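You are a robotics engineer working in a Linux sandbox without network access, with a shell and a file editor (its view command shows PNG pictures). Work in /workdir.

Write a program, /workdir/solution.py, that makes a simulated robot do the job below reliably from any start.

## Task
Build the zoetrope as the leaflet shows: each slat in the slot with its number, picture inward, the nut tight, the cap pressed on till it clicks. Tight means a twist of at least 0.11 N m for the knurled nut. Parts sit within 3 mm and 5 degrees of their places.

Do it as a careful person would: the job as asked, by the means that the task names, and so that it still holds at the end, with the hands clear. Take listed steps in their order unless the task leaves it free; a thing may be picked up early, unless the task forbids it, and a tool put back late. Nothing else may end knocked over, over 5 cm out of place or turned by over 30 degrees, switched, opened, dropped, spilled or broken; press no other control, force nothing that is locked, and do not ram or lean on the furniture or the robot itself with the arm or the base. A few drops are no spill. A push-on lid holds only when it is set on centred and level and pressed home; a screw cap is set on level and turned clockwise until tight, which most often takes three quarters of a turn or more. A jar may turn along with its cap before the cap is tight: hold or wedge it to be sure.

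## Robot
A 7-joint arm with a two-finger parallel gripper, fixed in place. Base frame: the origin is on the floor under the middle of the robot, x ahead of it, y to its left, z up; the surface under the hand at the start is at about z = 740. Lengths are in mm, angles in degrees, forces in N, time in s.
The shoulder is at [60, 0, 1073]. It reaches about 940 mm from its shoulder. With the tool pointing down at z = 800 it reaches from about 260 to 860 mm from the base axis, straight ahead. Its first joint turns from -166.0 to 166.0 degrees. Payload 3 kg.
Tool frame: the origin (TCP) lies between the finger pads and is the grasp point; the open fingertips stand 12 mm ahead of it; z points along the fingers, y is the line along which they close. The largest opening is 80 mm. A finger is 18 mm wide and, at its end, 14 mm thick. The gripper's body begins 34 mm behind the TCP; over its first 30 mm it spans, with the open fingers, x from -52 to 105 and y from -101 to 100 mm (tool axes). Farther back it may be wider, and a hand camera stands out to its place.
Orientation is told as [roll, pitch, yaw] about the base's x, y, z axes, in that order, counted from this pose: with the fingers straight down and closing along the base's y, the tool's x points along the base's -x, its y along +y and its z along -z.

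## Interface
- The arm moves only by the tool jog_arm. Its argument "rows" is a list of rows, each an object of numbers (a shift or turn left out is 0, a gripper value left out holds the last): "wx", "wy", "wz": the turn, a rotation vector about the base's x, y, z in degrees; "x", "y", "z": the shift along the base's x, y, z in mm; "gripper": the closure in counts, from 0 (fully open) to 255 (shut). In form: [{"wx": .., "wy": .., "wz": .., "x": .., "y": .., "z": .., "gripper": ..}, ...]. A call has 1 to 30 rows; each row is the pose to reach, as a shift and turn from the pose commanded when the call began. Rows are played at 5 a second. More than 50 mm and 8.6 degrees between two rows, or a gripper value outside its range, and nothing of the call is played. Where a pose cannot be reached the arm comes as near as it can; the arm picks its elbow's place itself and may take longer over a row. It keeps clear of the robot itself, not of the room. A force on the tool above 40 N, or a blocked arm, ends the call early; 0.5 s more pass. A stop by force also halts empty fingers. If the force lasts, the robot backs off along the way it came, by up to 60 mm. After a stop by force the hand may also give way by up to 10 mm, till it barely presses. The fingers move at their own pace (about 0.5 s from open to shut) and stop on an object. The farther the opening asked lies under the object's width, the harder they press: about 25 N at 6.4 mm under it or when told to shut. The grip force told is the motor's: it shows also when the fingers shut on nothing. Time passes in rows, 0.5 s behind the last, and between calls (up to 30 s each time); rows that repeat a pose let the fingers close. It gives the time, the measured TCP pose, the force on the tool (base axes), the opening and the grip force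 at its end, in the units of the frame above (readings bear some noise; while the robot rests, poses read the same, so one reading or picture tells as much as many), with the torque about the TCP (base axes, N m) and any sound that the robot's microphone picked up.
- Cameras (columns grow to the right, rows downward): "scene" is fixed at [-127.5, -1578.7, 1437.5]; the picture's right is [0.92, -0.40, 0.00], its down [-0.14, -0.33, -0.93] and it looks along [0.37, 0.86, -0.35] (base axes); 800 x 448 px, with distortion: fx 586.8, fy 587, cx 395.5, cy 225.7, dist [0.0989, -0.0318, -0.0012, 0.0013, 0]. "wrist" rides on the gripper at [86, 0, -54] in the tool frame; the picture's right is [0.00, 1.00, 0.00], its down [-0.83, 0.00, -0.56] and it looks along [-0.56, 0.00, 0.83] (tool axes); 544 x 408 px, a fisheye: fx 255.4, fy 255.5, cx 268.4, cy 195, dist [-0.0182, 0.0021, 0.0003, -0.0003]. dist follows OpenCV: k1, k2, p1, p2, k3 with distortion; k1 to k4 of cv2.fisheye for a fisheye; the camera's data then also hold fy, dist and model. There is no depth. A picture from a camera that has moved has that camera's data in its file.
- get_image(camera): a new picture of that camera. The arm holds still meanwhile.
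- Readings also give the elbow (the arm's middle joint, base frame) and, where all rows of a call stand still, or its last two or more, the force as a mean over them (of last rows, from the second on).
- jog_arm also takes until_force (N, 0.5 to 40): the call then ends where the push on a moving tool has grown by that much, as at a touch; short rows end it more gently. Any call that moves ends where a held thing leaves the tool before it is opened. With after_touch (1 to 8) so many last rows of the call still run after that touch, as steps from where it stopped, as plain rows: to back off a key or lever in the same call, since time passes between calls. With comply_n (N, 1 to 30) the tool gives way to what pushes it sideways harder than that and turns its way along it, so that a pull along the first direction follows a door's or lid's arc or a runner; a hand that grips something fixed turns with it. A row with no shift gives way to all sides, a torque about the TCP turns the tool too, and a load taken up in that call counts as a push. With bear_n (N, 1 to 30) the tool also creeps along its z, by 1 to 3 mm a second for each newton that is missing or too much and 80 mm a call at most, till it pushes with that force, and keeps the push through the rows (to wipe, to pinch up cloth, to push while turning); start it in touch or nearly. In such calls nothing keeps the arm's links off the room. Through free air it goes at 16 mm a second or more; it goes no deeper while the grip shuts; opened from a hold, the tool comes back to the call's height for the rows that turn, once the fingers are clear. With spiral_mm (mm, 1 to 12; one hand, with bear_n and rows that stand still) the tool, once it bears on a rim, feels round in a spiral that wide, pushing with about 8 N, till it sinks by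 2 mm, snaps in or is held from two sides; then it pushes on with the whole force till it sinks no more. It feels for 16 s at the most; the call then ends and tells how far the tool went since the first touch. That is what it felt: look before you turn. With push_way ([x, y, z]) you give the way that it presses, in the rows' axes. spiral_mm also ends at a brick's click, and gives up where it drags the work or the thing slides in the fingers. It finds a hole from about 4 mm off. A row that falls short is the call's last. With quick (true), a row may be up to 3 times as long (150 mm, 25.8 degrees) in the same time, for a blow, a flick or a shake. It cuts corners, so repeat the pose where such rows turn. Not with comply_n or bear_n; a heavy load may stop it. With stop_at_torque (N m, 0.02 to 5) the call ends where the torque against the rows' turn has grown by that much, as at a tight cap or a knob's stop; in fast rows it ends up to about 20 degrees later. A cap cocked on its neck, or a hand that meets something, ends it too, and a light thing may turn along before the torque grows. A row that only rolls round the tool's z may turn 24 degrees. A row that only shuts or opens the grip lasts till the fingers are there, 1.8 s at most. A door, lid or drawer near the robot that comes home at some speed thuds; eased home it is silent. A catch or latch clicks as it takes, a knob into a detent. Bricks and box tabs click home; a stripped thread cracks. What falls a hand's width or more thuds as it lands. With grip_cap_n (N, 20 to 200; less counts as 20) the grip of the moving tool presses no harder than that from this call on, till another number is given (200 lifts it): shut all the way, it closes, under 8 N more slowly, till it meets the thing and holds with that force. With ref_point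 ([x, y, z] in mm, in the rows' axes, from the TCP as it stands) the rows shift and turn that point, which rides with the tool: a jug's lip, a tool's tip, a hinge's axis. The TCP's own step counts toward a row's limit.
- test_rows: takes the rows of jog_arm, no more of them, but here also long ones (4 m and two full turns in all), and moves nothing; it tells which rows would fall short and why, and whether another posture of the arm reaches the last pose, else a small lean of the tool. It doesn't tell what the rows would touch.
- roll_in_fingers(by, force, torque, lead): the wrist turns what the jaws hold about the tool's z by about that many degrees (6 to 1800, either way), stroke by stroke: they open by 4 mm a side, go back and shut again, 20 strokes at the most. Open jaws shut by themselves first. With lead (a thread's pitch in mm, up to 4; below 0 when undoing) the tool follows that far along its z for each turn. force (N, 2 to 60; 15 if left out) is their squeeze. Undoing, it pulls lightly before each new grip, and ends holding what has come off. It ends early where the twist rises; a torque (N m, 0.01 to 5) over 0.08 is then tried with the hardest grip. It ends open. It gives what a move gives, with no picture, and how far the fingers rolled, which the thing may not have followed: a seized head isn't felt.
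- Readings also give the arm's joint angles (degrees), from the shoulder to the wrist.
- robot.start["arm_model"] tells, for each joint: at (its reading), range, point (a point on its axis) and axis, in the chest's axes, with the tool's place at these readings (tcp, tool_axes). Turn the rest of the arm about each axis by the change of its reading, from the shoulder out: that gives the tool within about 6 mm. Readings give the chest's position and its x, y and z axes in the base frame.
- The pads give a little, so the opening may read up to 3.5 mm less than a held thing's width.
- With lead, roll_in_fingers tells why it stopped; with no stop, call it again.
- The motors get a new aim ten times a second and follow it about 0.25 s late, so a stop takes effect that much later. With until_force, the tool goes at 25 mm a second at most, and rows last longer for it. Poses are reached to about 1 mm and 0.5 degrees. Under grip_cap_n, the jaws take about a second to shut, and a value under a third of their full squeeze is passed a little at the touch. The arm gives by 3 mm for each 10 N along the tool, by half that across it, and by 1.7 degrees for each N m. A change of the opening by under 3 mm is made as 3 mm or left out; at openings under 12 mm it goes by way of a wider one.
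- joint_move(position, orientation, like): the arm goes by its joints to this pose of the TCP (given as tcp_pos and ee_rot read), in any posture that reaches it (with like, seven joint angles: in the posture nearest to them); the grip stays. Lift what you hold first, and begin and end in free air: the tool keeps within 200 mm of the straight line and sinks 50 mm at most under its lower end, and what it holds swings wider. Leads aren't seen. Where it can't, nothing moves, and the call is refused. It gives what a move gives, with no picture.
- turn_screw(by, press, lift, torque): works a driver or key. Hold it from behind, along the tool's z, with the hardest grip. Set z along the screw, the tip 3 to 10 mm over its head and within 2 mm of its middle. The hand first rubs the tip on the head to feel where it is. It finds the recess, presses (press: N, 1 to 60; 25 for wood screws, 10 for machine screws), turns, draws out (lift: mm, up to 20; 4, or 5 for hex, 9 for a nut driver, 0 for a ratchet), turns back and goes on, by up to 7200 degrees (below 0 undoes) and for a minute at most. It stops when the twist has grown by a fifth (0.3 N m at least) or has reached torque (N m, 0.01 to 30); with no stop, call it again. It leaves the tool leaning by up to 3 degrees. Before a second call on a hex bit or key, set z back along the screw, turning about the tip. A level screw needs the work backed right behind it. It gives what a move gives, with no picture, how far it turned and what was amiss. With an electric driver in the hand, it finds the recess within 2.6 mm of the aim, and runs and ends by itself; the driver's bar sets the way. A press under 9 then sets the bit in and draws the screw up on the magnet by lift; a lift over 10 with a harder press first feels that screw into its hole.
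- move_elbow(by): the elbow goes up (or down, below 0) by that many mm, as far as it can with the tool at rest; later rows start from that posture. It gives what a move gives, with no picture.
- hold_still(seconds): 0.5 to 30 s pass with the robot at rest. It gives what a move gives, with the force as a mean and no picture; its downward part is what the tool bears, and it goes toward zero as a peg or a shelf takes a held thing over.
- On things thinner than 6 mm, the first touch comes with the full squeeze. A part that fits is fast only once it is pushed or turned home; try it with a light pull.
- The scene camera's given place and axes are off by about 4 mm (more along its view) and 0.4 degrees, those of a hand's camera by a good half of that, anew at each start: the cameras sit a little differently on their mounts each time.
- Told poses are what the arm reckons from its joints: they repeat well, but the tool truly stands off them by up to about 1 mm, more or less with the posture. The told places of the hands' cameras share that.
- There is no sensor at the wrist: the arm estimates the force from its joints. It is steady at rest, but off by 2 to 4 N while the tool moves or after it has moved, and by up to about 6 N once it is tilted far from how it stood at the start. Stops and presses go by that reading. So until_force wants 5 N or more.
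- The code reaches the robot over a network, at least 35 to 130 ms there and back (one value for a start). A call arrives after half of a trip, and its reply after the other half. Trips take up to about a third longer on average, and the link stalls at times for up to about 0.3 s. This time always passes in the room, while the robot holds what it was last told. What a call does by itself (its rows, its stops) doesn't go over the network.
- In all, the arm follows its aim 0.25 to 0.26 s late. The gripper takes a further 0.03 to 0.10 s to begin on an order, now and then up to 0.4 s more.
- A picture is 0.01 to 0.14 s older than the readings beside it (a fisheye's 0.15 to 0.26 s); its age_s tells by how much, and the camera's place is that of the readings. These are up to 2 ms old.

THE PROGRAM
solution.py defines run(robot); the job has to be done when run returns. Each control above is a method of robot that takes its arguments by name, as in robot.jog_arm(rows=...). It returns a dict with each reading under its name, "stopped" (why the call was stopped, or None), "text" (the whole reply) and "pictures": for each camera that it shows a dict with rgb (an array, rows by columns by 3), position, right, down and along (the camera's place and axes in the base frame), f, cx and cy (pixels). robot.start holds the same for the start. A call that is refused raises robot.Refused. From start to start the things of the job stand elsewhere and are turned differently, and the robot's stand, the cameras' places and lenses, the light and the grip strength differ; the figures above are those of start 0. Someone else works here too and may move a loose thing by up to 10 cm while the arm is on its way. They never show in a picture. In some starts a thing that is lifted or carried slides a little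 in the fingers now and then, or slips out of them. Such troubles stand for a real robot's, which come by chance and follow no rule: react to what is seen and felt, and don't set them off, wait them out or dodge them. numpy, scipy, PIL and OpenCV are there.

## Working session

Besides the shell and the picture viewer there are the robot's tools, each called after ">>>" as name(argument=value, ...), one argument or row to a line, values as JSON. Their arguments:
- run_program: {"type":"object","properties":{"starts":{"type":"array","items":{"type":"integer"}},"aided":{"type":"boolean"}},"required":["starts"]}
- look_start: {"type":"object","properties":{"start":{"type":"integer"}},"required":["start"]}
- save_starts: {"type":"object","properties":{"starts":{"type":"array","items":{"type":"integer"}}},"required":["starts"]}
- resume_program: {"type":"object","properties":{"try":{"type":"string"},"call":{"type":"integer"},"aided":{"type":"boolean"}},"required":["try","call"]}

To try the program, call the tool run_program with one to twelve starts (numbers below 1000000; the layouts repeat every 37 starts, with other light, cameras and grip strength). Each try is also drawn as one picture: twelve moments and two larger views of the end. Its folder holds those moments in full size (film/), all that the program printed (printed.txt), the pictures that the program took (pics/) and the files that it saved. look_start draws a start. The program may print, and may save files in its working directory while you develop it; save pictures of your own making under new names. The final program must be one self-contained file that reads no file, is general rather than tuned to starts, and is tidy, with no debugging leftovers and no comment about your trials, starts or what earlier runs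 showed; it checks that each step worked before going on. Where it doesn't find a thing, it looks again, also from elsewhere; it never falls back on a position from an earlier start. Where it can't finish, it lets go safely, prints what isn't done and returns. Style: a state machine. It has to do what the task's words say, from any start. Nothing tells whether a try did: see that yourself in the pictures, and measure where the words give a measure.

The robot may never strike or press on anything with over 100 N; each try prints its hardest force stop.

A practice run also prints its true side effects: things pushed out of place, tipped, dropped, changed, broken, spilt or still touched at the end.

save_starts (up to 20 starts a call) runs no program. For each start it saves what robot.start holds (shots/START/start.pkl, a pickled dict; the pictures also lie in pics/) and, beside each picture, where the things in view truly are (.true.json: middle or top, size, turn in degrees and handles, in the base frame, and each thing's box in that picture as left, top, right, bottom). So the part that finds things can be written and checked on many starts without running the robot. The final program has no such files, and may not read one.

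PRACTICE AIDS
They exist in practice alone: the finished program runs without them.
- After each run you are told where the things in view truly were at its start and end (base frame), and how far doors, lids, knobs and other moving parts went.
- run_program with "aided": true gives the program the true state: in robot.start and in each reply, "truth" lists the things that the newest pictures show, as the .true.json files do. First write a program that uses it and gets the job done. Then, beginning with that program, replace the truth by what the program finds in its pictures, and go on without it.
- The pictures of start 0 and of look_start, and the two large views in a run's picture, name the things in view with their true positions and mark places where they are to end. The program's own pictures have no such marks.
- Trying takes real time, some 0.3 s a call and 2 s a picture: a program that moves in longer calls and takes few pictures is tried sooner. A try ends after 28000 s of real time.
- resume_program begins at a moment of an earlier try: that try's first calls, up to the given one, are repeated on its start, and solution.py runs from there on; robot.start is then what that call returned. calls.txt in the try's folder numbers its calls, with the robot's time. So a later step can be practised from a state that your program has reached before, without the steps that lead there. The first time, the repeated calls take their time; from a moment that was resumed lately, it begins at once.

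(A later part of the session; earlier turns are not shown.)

>>> run_program(
  starts=[1,2,3,5,6,8,10,11,14,16,25,36],
  aided=true,
)

```text
start 1: the program ran to its end; ended at 882 s after 500 calls; force stops 0; side effects: none; picture: runs/039_start1/film.png
truly, at the start (base frame, mm): iron foot middle [521.0, 531.0, 809.0], turned -23.0 degrees; wooden column middle [111.0, 690.0, 758.0], turned -171.0 degrees; thrust bearing middle [144.0, 753.0, 745.0], turned 97.0 degrees; slotted drum disk middle [250.0, 571.0, 757.0], turned -46.0 degrees; nylon collar middle [572.0, 408.0, 744.0], turned -16.0 degrees; picture slat middle [690.0, 385.0, 794.0], turned -46.0 degrees; picture slat middle [272.0, 800.0, 794.0], turned -36.0 degrees; picture slat middle [763.0, 310.0, 794.0], turned -46.0 degrees; picture slat middle [356.0, 739.0, 794.0], turned -36.0 degrees; picture slat middle [439.0, 677.0, 794.0], turned -36.0 degrees; picture slat middle [835.0, 236.0, 794.0], turned -46.0 degrees; picture slat middle [230.0, 831.0, 794.0], turned -36.0 degrees; picture slat middle [727.0, 348.0, 794.0], turned -46.0 degrees; picture slat middle [397.0, 708.0, 794.0], turned -36.0 degrees; picture slat middle [799.0, 273.0, 794.0], turned -46.0 degrees; picture slat middle [314.0, 769.0, 794.0], turned -36.0 degrees
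truly, at the end (base frame, mm): iron foot middle [521.0, 530.0, 809.0], turned -25.0 degrees; wooden column middle [521.0, 530.0, 780.0], turned -65.0 degrees; slotted drum disk middle [521.0, 530.0, 825.0], turned -45.0 degrees; picture slat middle [584.0, 592.0, 862.0], turned -45.0 degrees; picture slat middle [606.0, 553.0, 861.0], turned -75.0 degrees; picture slat middle [606.0, 507.0, 861.0], turned -105.0 degrees; picture slat middle [584.0, 468.0, 861.0], turned -135.0 degrees; picture slat middle [544.0, 445.0, 861.0], turned -165.0 degrees; picture slat middle [405.0, 614.0, 743.0], turned -124.0 degrees; picture slat middle [727.0, 347.0, 794.0], turned -46.0 degrees; picture slat middle [382.0, 708.0, 794.0], turned -37.0 degrees; picture slat middle [798.0, 272.0, 794.0], turned -46.0 degrees; picture slat middle [299.0, 770.0, 794.0], turned -37.0 degrees; rim hoop middle [574.0, 194.0, 747.0], turned 41.0 degrees

start 2: the program ran to its end; ended at 1130 s after 684 calls; force stops 0; side effects: none; picture: runs/039_start2/film.png
truly, at the start (base frame, mm): iron foot middle [480.0, 50.0, 809.0], turned -90.0 degrees; wooden column middle [392.0, 553.0, 758.0], turned -172.0 degrees; thrust bearing middle [352.0, 435.0, 745.0], turned 73.0 degrees; slotted drum disk middle [417.0, 283.0, 757.0], turned 180.0 degrees; nylon collar middle [401.0, -423.0, 744.0], turned 161.0 degrees; picture slat middle [544.0, -190.0, 794.0], turned -91.0 degrees; picture slat middle [587.0, 397.0, 794.0], turned -93.0 degrees; picture slat middle [542.0, -294.0, 794.0], turned -91.0 degrees; picture slat middle [581.0, 293.0, 794.0], turned -93.0 degrees; picture slat middle [576.0, 189.0, 794.0], turned -93.0 degrees; picture slat middle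 [540.0, -398.0, 794.0], turned -91.0 degrees; picture slat middle [590.0, 449.0, 794.0], turned -93.0 degrees; picture slat middle [543.0, -242.0, 794.0], turned -91.0 degrees; picture slat middle [579.0, 241.0, 794.0], turned -93.0 degrees; picture slat middle [541.0, -346.0, 794.0], turned -91.0 degrees; picture slat middle [584.0, 345.0, 794.0], turned -93.0 degrees
truly, at the end (base frame, mm): iron foot middle [480.0, 50.0, 809.0], turned -90.0 degrees; slotted drum disk middle [481.0, 50.0, 825.0], turned 178.0 degrees; nylon collar middle [481.0, 50.0, 846.0], turned 159.0 degrees; picture slat middle [434.0, -24.0, 862.0], turned 148.0 degrees; picture slat middle [404.0, 10.0, 862.0], turned 118.0 degrees; picture slat middle [394.0, 54.0, 862.0], turned 88.0 degrees; picture slat middle [406.0, 97.0, 862.0], turned 58.0 degrees; picture slat middle [440.0, 128.0, 862.0], turned 28.0 degrees; picture slat middle [484.0, 138.0, 862.0], turned -2.0 degrees; picture slat middle [528.0, 124.0, 862.0], turned -32.0 degrees; picture slat middle [559.0, 91.0, 862.0], turned -63.0 degrees; picture slat middle [567.0, 46.0, 862.0], turned -92.0 degrees; picture slat middle [555.0, 3.0, 862.0], turned -122.0 degrees; rim hoop middle [481.0, 51.0, 907.0], turned 62.0 degrees; knurled nut middle [480.0, 50.0, 860.0], turned 30.0 degrees; spindle cap middle [480.0, 50.0, 877.0], turned -116.0 degrees

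start 3: the program ran to its end; ended at 1137 s after 709 calls; force stops 0; side effects: none; picture: runs/039_start3/film.png
truly, at the start (base frame, mm): iron foot middle [353.0, 324.0, 809.0], turned -40.0 degrees; wooden column middle [195.0, 778.0, 758.0], turned -88.0 degrees; thrust bearing middle [364.0, 786.0, 745.0], turned -52.0 degrees; slotted drum disk middle [193.0, 495.0, 757.0], turned -57.0 degrees; picture slat middle [648.0, 290.0, 794.0], turned -43.0 degrees; picture slat middle [278.0, 642.0, 794.0], turned -45.0 degrees; picture slat middle [723.0, 218.0, 794.0], turned -43.0 degrees; picture slat middle [352.0, 569.0, 794.0], turned -45.0 degrees; picture slat middle [426.0, 496.0, 794.0], turned -45.0 degrees; picture slat middle [799.0, 147.0, 794.0], turned -43.0 degrees; picture slat middle [241.0, 678.0, 794.0], turned -45.0 degrees; picture slat middle [686.0, 254.0, 794.0], turned -43.0 degrees; picture slat middle [389.0, 532.0, 794.0], turned -45.0 degrees; picture slat middle [761.0, 183.0, 794.0], turned -43.0 degrees; picture slat middle [315.0, 605.0, 794.0], turned -45.0 degrees; picture slat middle [610.0, 325.0, 794.0], turned -43.0 degrees
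truly, at the end (base frame, mm): iron foot middle [354.0, 325.0, 809.0], turned -40.0 degrees; slotted drum disk middle [354.0, 325.0, 825.0], turned -60.0 degrees; nylon collar middle [354.0, 325.0, 846.0], turned 164.0 degrees; picture slat middle [430.0, 369.0, 862.0], turned -61.0 degrees; picture slat middle [440.0, 325.0, 862.0], turned -90.0 degrees; picture slat middle [429.0, 282.0, 862.0], turned -120.0 degrees; picture slat middle [353.0, 238.0, 862.0], turned 180.0 degrees; picture slat middle [309.0, 249.0, 862.0], turned 150.0 degrees; picture slat middle [278.0, 281.0, 862.0], turned 120.0 degrees; picture slat middle [266.0, 325.0, 862.0], turned 90.0 degrees; picture slat middle [278.0, 369.0, 862.0], turned 60.0 degrees; picture slat middle [310.0, 401.0, 862.0], turned 30.0 degrees; picture slat middle [354.0, 413.0, 862.0], turned 0.0 degrees; picture slat middle [398.0, 401.0, 862.0], turned -30.0 degrees; rim hoop middle [352.0, 326.0, 907.0], turned 150.0 degrees; knurled nut middle [354.0, 325.0, 859.0], turned -123.0 degrees

start 5: the program ran to its end; ended at 1113 s after 690 calls; force stops 0; side effects: none; picture: runs/039_start5/film.png
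truly, at the start (base frame, mm): iron foot middle [357.0, 440.0, 809.0], turned 38.0 degrees; wooden column middle [70.0, 754.0, 758.0], turned -118.0 degrees; thrust bearing middle [256.0, 816.0, 745.0], turned -31.0 degrees; slotted drum disk middle [139.0, 549.0, 757.0], turned -41.0 degrees; nylon collar middle [687.0, 72.0, 744.0], turned -171.0 degrees; picture slat middle [579.0, 376.0, 794.0], turned -44.0 degrees; picture slat middle [187.0, 748.0, 794.0], turned -45.0 degrees; picture slat middle [653.0, 303.0, 794.0], turned -44.0 degrees; picture slat middle [261.0, 674.0, 794.0], turned -45.0 degrees; picture slat middle [334.0, 600.0, 794.0], turned -45.0 degrees; picture slat middle [728.0, 231.0, 794.0], turned -44.0 degrees; picture slat middle [150.0, 785.0, 794.0], turned -45.0 degrees; picture slat middle [616.0, 340.0, 794.0], turned -44.0 degrees; picture slat middle [297.0, 637.0, 794.0], turned -45.0 degrees; picture slat middle [690.0, 267.0, 794.0], turned -44.0 degrees; picture slat middle [224.0, 711.0, 794.0], turned -45.0 degrees
truly, at the end (base frame, mm): iron foot middle [357.0, 439.0, 809.0], turned 38.0 degrees; slotted drum disk middle [357.0, 440.0, 825.0], turned -46.0 degrees; nylon collar middle [357.0, 440.0, 846.0], turned 142.0 degrees; picture slat middle [420.0, 500.0, 862.0], turned -46.0 degrees; picture slat middle [442.0, 461.0, 862.0], turned -76.0 degrees; picture slat middle [441.0, 415.0, 862.0], turned -106.0 degrees; picture slat middle [418.0, 376.0, 862.0], turned -136.0 degrees; picture slat middle [378.0, 354.0, 862.0], turned -166.0 degrees; picture slat middle [333.0, 356.0, 862.0], turned 164.0 degrees; picture slat middle [294.0, 379.0, 862.0], turned 134.0 degrees; picture slat middle [272.0, 419.0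, 862.0], turned 104.0 degrees; picture slat middle [274.0, 464.0, 862.0], turned 74.0 degrees; picture slat middle [296.0, 504.0, 862.0], turned 44.0 degrees; picture slat middle [336.0, 525.0, 862.0], turned 13.0 degrees; picture slat middle [382.0, 524.0, 862.0], turned -16.0 degrees; rim hoop middle [358.0, 440.0, 907.0], turned 125.0 degrees

start 6: the program ran to its end; ended at 1306 s after 791 calls; force stops 0; side effects: none; picture: runs/039_start6/film.png
truly, at the start (base frame, mm): iron foot middle [458.0, 329.0, 809.0], turned -72.0 degrees; wooden column middle [194.0, 668.0, 758.0], turned -25.0 degrees; thrust bearing middle [99.0, 664.0, 745.0], turned 142.0 degrees; slotted drum disk middle [255.0, 486.0, 757.0], turned -38.0 degrees; nylon collar middle [830.0, -19.0, 744.0], turned -118.0 degrees; picture slat middle [626.0, 366.0, 794.0], turned -40.0 degrees; picture slat middle [392.0, 649.0, 794.0], turned -55.0 degrees; picture slat middle [705.0, 299.0, 794.0], turned -40.0 degrees; picture slat middle [451.0, 563.0, 794.0], turned -55.0 degrees; picture slat middle [511.0, 478.0, 794.0], turned -55.0 degrees; picture slat middle [785.0, 233.0, 794.0], turned -40.0 degrees; picture slat middle [363.0, 691.0, 794.0], turned -55.0 degrees; picture slat middle [666.0, 333.0, 794.0], turned -40.0 degrees; picture slat middle [481.0, 520.0, 794.0], turned -55.0 degrees; picture slat middle [745.0, 266.0, 794.0], turned -40.0 degrees; picture slat middle [422.0, 606.0, 794.0], turned -55.0 degrees
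truly, at the end (base frame, mm): iron foot middle [458.0, 328.0, 809.0], turned -72.0 degrees; slotted drum disk middle [458.0, 328.0, 825.0], turned -45.0 degrees; nylon collar middle [458.0, 328.0, 846.0], turned -104.0 degrees; picture slat middle [520.0, 389.0, 862.0], turned -45.0 degrees; picture slat middle [540.0, 350.0, 862.0], turned -75.0 degrees; picture slat middle [541.0, 305.0, 862.0], turned -105.0 degrees; picture slat middle [519.0, 266.0, 862.0], turned -136.0 degrees; picture slat middle [480.0, 243.0, 862.0], turned -165.0 degrees; picture slat middle [434.0, 243.0, 862.0], turned 164.0 degrees; picture slat middle [395.0, 266.0, 862.0], turned 135.0 degrees; picture slat middle [373.0, 306.0, 862.0], turned 105.0 degrees; picture slat middle [373.0, 351.0, 862.0], turned 74.0 degrees; picture slat middle [396.0, 391.0, 862.0], turned 44.0 degrees; picture slat middle [436.0, 411.0, 862.0], turned 15.0 degrees; picture slat middle [481.0, 413.0, 862.0], turned -16.0 degrees; rim hoop middle [457.0, 328.0, 907.0], turned -152.0 degrees

start 8: the program ran to its end; ended at 1109 s after 677 calls; force stops 1, the hardest at 40 N; side effects: none; picture: runs/039_start8/film.png
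truly, at the start (base frame, mm): iron foot middle [376.0, 419.0, 809.0], turned 114.0 degrees; wooden column middle [246.0, 739.0, 758.0], turned 68.0 degrees; slotted drum disk middle [84.0, 493.0, 757.0], turned -45.0 degrees; nylon collar middle [666.0, 27.0, 744.0], turned 88.0 degrees; picture slat middle [580.0, 329.0, 794.0], turned -39.0 degrees; picture slat middle [134.0, 735.0, 794.0], turned -51.0 degrees; picture slat middle [661.0, 264.0, 794.0], turned -39.0 degrees; picture slat middle [199.0, 654.0, 794.0], turned -51.0 degrees; picture slat middle [265.0, 572.0, 794.0], turned -51.0 degrees; picture slat middle [742.0, 199.0, 794.0], turned -39.0 degrees; picture slat middle [102.0, 775.0, 794.0], turned -51.0 degrees; picture slat middle [620.0, 297.0, 794.0], turned -39.0 degrees; picture slat middle [232.0, 613.0, 794.0], turned -51.0 degrees; picture slat middle [702.0, 232.0, 794.0], turned -39.0 degrees; picture slat middle [167.0, 694.0, 794.0], turned -51.0 degrees; picture slat middle [539.0, 362.0, 794.0], turned -39.0 degrees
truly, at the end (base frame, mm): iron foot middle [376.0, 418.0, 809.0], turned 114.0 degrees; slotted drum disk middle [376.0, 418.0, 825.0], turned -45.0 degrees; nylon collar middle [375.0, 418.0, 846.0], turned 88.0 degrees; picture slat middle [438.0, 480.0, 862.0], turned -45.0 degrees; picture slat middle [461.0, 441.0, 862.0], turned -75.0 degrees; picture slat middle [458.0, 396.0, 862.0], turned -105.0 degrees; picture slat middle [399.0, 334.0, 862.0], turned -165.0 degrees; picture slat middle [353.0, 333.0, 862.0], turned 165.0 degrees; picture slat middle [314.0, 356.0, 862.0], turned 135.0 degrees; picture slat middle [291.0, 396.0, 862.0], turned 105.0 degrees; picture slat middle [291.0, 441.0, 862.0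], turned 75.0 degrees; picture slat middle [314.0, 480.0, 862.0], turned 45.0 degrees; picture slat middle [353.0, 503.0, 862.0], turned 15.0 degrees; picture slat middle [398.0, 503.0, 862.0], turned -15.0 degrees; rim hoop middle [377.0, 419.0, 907.0], turned 47.0 degrees; knurled nut middle [376.0, 418.0, 859.0], turned 152.0 degrees

start 10: the program ran to its end; ended at 1177 s after 717 calls; force stops 0; side effects: none; picture: runs/039_start10/film.png
truly, at the start (base frame, mm): iron foot middle [295.0, 403.0, 809.0], turned -26.0 degrees; slotted drum disk middle [143.0, 553.0, 757.0], turned -46.0 degrees; nylon collar middle [523.0, 35.0, 744.0], turned -53.0 degrees; picture slat middle [580.0, 345.0, 794.0], turned -37.0 degrees; picture slat middle [191.0, 767.0, 794.0], turned -52.0 degrees; picture slat middle [663.0, 283.0, 794.0], turned -37.0 degrees; picture slat middle [255.0, 685.0, 794.0], turned -52.0 degrees; picture slat middle [319.0, 603.0, 794.0], turned -52.0 degrees; picture slat middle [746.0, 220.0, 794.0], turned -37.0 degrees; picture slat middle [159.0, 808.0, 794.0], turned -52.0 degrees; picture slat middle [621.0, 314.0, 794.0], turned -37.0 degrees; picture slat middle [287.0, 644.0, 794.0], turned -52.0 degrees; picture slat middle [704.0, 251.0, 794.0], turned -37.0 degrees; picture slat middle [223.0, 726.0, 794.0], turned -52.0 degrees; picture slat middle [538.0, 377.0, 794.0], turned -37.0 degrees; rim hoop middle [442.0, 234.0, 747.0], turned 124.0 degrees
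truly, at the end (base frame, mm): iron foot middle [295.0, 403.0, 809.0], turned -27.0 degrees; slotted drum disk middle [295.0, 403.0, 825.0], turned -45.0 degrees; picture slat middle [357.0, 465.0, 862.0], turned -45.0 degrees; picture slat middle [380.0, 426.0, 862.0], turned -75.0 degrees; picture slat middle [380.0, 380.0, 862.0], turned -105.0 degrees; picture slat middle [359.0, 339.0, 862.0], turned -135.0 degrees; picture slat middle [318.0, 315.0, 862.0], turned -165.0 degrees; picture slat middle [417.0, 481.0, 742.0], turned -159.0 degrees; picture slat middle [232.0, 341.0, 862.0], turned 135.0 degrees; picture slat middle [209.0, 381.0, 862.0], turned 105.0 degrees; picture slat middle [210.0, 426.0, 862.0], turned 75.0 degrees; picture slat middle [233.0, 466.0, 862.0], turned 45.0 degrees; picture slat middle [272.0, 488.0, 862.0], turned 15.0 degrees; picture slat middle [318.0, 487.0, 862.0], turned -15.0 degrees; rim hoop middle [442.0, 232.0, 747.0], turned 124.0 degrees; knurled nut middle [295.0, 403.0, 859.0], turned 89.0 degrees

start 11: the program ran to its end; ended at 1255 s after 779 calls; force stops 0; side effects: none; picture: runs/039_start11/film.png
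truly, at the start (base frame, mm): iron foot middle [459.0, 259.0, 809.0], turned -55.0 degrees; wooden column middle [130.0, 492.0, 758.0], turned 174.0 degrees; slotted drum disk middle [275.0, 399.0, 757.0], turned -152.0 degrees; nylon collar middle [740.0, 38.0, 744.0], turned 159.0 degrees; picture slat middle [643.0, 290.0, 794.0], turned -48.0 degrees; picture slat middle [296.0, 642.0, 794.0], turned -37.0 degrees; picture slat middle [712.0, 212.0, 794.0], turned -48.0 degrees; picture slat middle [379.0, 579.0, 794.0], turned -37.0 degrees; picture slat middle [463.0, 517.0, 794.0], turned -37.0 degrees; picture slat middle [782.0, 135.0, 794.0], turned -48.0 degrees; picture slat middle [254.0, 673.0, 794.0], turned -37.0 degrees; picture slat middle [678.0, 251.0, 794.0], turned -48.0 degrees; picture slat middle [421.0, 548.0, 794.0], turned -37.0 degrees; picture slat middle [747.0, 173.0, 794.0], turned -48.0 degrees; picture slat middle [338.0, 611.0, 794.0], turned -37.0 degrees; picture slat middle [609.0, 329.0, 794.0], turned -48.0 degrees
truly, at the end (base frame, mm): iron foot middle [459.0, 260.0, 809.0], turned -55.0 degrees; slotted drum disk middle [459.0, 260.0, 825.0], turned -154.0 degrees; nylon collar middle [459.0, 260.0, 846.0], turned 155.0 degrees; picture slat middle [452.0, 173.0, 862.0], turned 176.0 degrees; picture slat middle [409.0, 188.0, 862.0], turned 146.0 degrees; picture slat middle [379.0, 222.0, 862.0], turned 116.0 degrees; picture slat middle [371.0, 267.0, 862.0], turned 86.0 degrees; picture slat middle [386.0, 310.0, 862.0], turned 56.0 degrees; picture slat middle [421.0, 340.0, 862.0], turned 26.0 degrees; picture slat middle [465.0, 346.0, 862.0], turned -4.0 degrees; picture slat middle [508.0, 332.0, 862.0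], turned -35.0 degrees; picture slat middle [537.0, 298.0, 862.0], turned -64.0 degrees; picture slat middle [544.0, 254.0, 862.0], turned -94.0 degrees; rim hoop middle [457.0, 261.0, 907.0], turned -168.0 degrees; knurled nut middle [459.0, 260.0, 859.0], turned -103.0 degrees; spindle cap middle [459.0, 260.0, 877.0], turned -49.0 degrees

start 14: the program ran to its end; ended at 1163 s after 701 calls; force stops 0; side effects: none; picture: runs/039_start14/film.png
truly, at the start (base frame, mm): iron foot middle [409.0, 448.0, 809.0], turned 141.0 degrees; wooden column middle [-10.0, 625.0, 758.0], turned 48.0 degrees; thrust bearing middle [353.0, 313.0, 745.0], turned -11.0 degrees; slotted drum disk middle [149.0, 519.0, 757.0], turned -48.0 degrees; nylon collar middle [561.0, 452.0, 744.0], turned -156.0 degrees; picture slat middle [617.0, 302.0, 794.0], turned -44.0 degrees; picture slat middle [198.0, 746.0, 794.0], turned -34.0 degrees; picture slat middle [692.0, 230.0, 794.0], turned -44.0 degrees; picture slat middle [284.0, 688.0, 794.0], turned -34.0 degrees; picture slat middle [370.0, 629.0, 794.0], turned -34.0 degrees; picture slat middle [155.0, 776.0, 794.0], turned -34.0 degrees; picture slat middle [654.0, 266.0, 794.0], turned -44.0 degrees; picture slat middle [327.0, 658.0, 794.0], turned -34.0 degrees; picture slat middle [729.0, 194.0, 794.0], turned -44.0 degrees; picture slat middle [241.0, 717.0, 794.0], turned -34.0 degrees; picture slat middle [579.0, 337.0, 794.0], turned -44.0 degrees
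truly, at the end (base frame, mm): iron foot middle [409.0, 447.0, 809.0], turned 140.0 degrees; slotted drum disk middle [409.0, 447.0, 825.0], turned -46.0 degrees; nylon collar middle [409.0, 448.0, 846.0], turned -112.0 degrees; picture slat middle [471.0, 508.0, 862.0], turned -46.0 degrees; picture slat middle [494.0, 469.0, 862.0], turned -76.0 degrees; picture slat middle [430.0, 362.0, 862.0], turned -166.0 degrees; picture slat middle [384.0, 363.0, 862.0], turned 164.0 degrees; picture slat middle [346.0, 386.0, 862.0], turned 134.0 degrees; picture slat middle [323.0, 426.0, 862.0], turned 104.0 degrees; picture slat middle [324.0, 472.0, 862.0], turned 74.0 degrees; picture slat middle [349.0, 510.0, 862.0], turned 44.0 degrees; picture slat middle [388.0, 532.0, 862.0], turned 14.0 degrees; picture slat middle [433.0, 532.0, 862.0], turned -16.0 degrees; rim hoop middle [408.0, 447.0, 907.0], turned -40.0 degrees; knurled nut middle [409.0, 447.0, 859.0], turned -105.0 degrees; spindle cap middle [409.0, 447.0, 877.0], turned -164.0 degrees

start 16: the program ran to its end; ended at 1242 s after 777 calls; force stops 1, the hardest at 42 N; side effects: none; picture: runs/039_start16/film.png
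truly, at the start (base frame, mm): iron foot middle [375.0, -71.0, 809.0], turned -120.0 degrees; wooden column middle [601.0, 341.0, 758.0], turned -117.0 degrees; thrust bearing middle [425.0, 327.0, 745.0], turned 10.0 degrees; slotted drum disk middle [374.0, 167.0, 757.0], turned 176.0 degrees; nylon collar middle [772.0, -437.0, 744.0], turned 106.0 degrees; picture slat middle [563.0, -315.0, 794.0], turned -91.0 degrees; picture slat middle [596.0, 211.0, 794.0], turned -90.0 degrees; picture slat middle [561.0, -419.0, 794.0], turned -91.0 degrees; picture slat middle [596.0, 107.0, 794.0], turned -90.0 degrees; picture slat middle [596.0, 3.0, 794.0], turned -90.0 degrees; picture slat middle [559.0, -523.0, 794.0], turned -91.0 degrees; picture slat middle [596.0, 263.0, 794.0], turned -90.0 degrees; picture slat middle [562.0, -367.0, 794.0], turned -91.0 degrees; picture slat middle [596.0, 55.0, 794.0], turned -90.0 degrees; picture slat middle [560.0, -471.0, 794.0], turned -91.0 degrees; picture slat middle [596.0, 159.0, 794.0], turned -90.0 degrees
truly, at the end (base frame, mm): iron foot middle [372.0, -71.0, 809.0], turned -121.0 degrees; slotted drum disk middle [372.0, -71.0, 825.0], turned -48.0 degrees; nylon collar middle [372.0, -71.0, 846.0], turned -31.0 degrees; picture slat middle [439.0, -10.0, 862.0], turned -48.0 degrees; picture slat middle [455.0, -53.0, 862.0], turned -78.0 degrees; picture slat middle [459.0, -99.0, 862.0], turned -108.0 degrees; picture slat middle [433.0, -139.0, 862.0], turned -138.0 degrees; picture slat middle [391.0, -158.0, 862.0], turned -168.0 degrees; picture slat middle [345.0, -155.0, 862.0], turned 162.0 degrees; picture slat middle [304.0, -133.0, 862.0], turned 132.0 degrees; picture slat middle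 [614.0, 89.0, 764.0], turned -2.0 degrees; picture slat middle [614.0, 5.0, 761.0], turned 173.0 degrees; picture slat middle [313.0, -6.0, 862.0], turned 42.0 degrees; picture slat middle [353.0, 14.0, 862.0], turned 12.0 degrees; picture slat middle [399.0, 12.0, 862.0], turned -18.0 degrees; rim hoop middle [347.0, -355.0, 747.0], turned 26.0 degrees

start 25: the program ran to its end; ended at 1137 s after 690 calls; force stops 0; side effects: none; picture: runs/039_start25/film.png
truly, at the start (base frame, mm): iron foot middle [271.0, 264.0, 809.0], turned 26.0 degrees; wooden column middle [-59.0, 651.0, 758.0], turned -131.0 degrees; thrust bearing middle [80.0, 669.0, 745.0], turned 165.0 degrees; slotted drum disk middle [176.0, 498.0, 757.0], turned 133.0 degrees; nylon collar middle [552.0, 22.0, 744.0], turned -52.0 degrees; picture slat middle [509.0, 404.0, 794.0], turned -50.0 degrees; picture slat middle [200.0, 703.0, 794.0], turned -39.0 degrees; picture slat middle [576.0, 324.0, 794.0], turned -50.0 degrees; picture slat middle [281.0, 638.0, 794.0], turned -39.0 degrees; picture slat middle [362.0, 572.0, 794.0], turned -39.0 degrees; picture slat middle [643.0, 244.0, 794.0], turned -50.0 degrees; picture slat middle [160.0, 736.0, 794.0], turned -39.0 degrees; picture slat middle [543.0, 364.0, 794.0], turned -50.0 degrees; picture slat middle [321.0, 605.0, 794.0], turned -39.0 degrees; picture slat middle [610.0, 284.0, 794.0], turned -50.0 degrees; picture slat middle [241.0, 670.0, 794.0], turned -39.0 degrees
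truly, at the end (base frame, mm): iron foot middle [270.0, 265.0, 809.0], turned 26.0 degrees; slotted drum disk middle [270.0, 264.0, 825.0], turned 74.0 degrees; nylon collar middle [270.0, 264.0, 846.0], turned 7.0 degrees; picture slat middle [186.0, 289.0, 862.0], turned 74.0 degrees; picture slat middle [209.0, 328.0, 862.0], turned 44.0 degrees; picture slat middle [249.0, 350.0, 862.0], turned 14.0 degrees; picture slat middle [294.0, 349.0, 862.0], turned -16.0 degrees; picture slat middle [334.0, 325.0, 862.0], turned -46.0 degrees; picture slat middle [355.0, 285.0, 862.0], turned -76.0 degrees; picture slat middle [355.0, 240.0, 862.0], turned -106.0 degrees; picture slat middle [291.0, 179.0, 862.0], turned -166.0 degrees; picture slat middle [245.0, 180.0, 862.0], turned 164.0 degrees; picture slat middle [206.0, 204.0, 862.0], turned 134.0 degrees; picture slat middle [184.0, 244.0, 862.0], turned 104.0 degrees; rim hoop middle [271.0, 265.0, 907.0], turned -45.0 degrees; knurled nut middle [270.0, 265.0, 859.0], turned 66.0 degrees

start 36: the program ran to its end; ended at 1078 s after 660 calls; force stops 0; side effects: none; picture: runs/039_start36/film.png
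truly, at the start (base frame, mm): iron foot middle [289.0, -294.0, 809.0], turned -42.0 degrees; wooden column middle [668.0, -54.0, 758.0], turned -54.0 degrees; thrust bearing middle [681.0, -393.0, 745.0], turned 28.0 degrees; slotted drum disk middle [418.0, -95.0, 757.0], turned -134.0 degrees; picture slat middle [268.0, -579.0, 794.0], turned -140.0 degrees; picture slat middle [594.0, -177.0, 794.0], turned -130.0 degrees; picture slat middle [189.0, -647.0, 794.0], turned -140.0 degrees; picture slat middle [528.0, -256.0, 794.0], turned -130.0 degrees; picture slat middle [461.0, -336.0, 794.0], turned -130.0 degrees; picture slat middle [110.0, -714.0, 794.0], turned -140.0 degrees; picture slat middle [628.0, -137.0, 794.0], turned -130.0 degrees; picture slat middle [228.0, -613.0, 794.0], turned -140.0 degrees; picture slat middle [494.0, -296.0, 794.0], turned -130.0 degrees; picture slat middle [149.0, -681.0, 794.0], turned -140.0 degrees; picture slat middle [561.0, -217.0, 794.0], turned -130.0 degrees; picture slat middle [307.0, -546.0, 794.0], turned -140.0 degrees
truly, at the end (base frame, mm): iron foot middle [289.0, -293.0, 809.0], turned -42.0 degrees; slotted drum disk middle [289.0, -293.0, 825.0], turned -31.0 degrees; nylon collar middle [289.0, -293.0, 846.0], turned 171.0 degrees; picture slat middle [333.0, -218.0, 862.0], turned -31.0 degrees; picture slat middle [364.0, -251.0, 862.0], turned -61.0 degrees; picture slat middle [376.0, -295.0, 862.0], turned -91.0 degrees; picture slat middle [364.0, -338.0, 862.0], turned -121.0 degrees; picture slat middle [331.0, -370.0, 862.0], turned -151.0 degrees; picture slat middle [287.0, -381.0, 862.0], turned 179.0 degrees; picture slat middle [243.0, -368.0, 862.0], turned 149.0 degrees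; picture slat middle [201.0, -292.0, 862.0], turned 89.0 degrees; picture slat middle [213.0, -248.0, 862.0], turned 59.0 degrees; picture slat middle [246.0, -216.0, 862.0], turned 29.0 degrees; picture slat middle [290.0, -206.0, 862.0], turned -1.0 degrees; rim hoop middle [287.0, -294.0, 907.0], turned -44.0 degrees; knurled nut middle [289.0, -293.0, 859.0], turned -46.0 degrees
```

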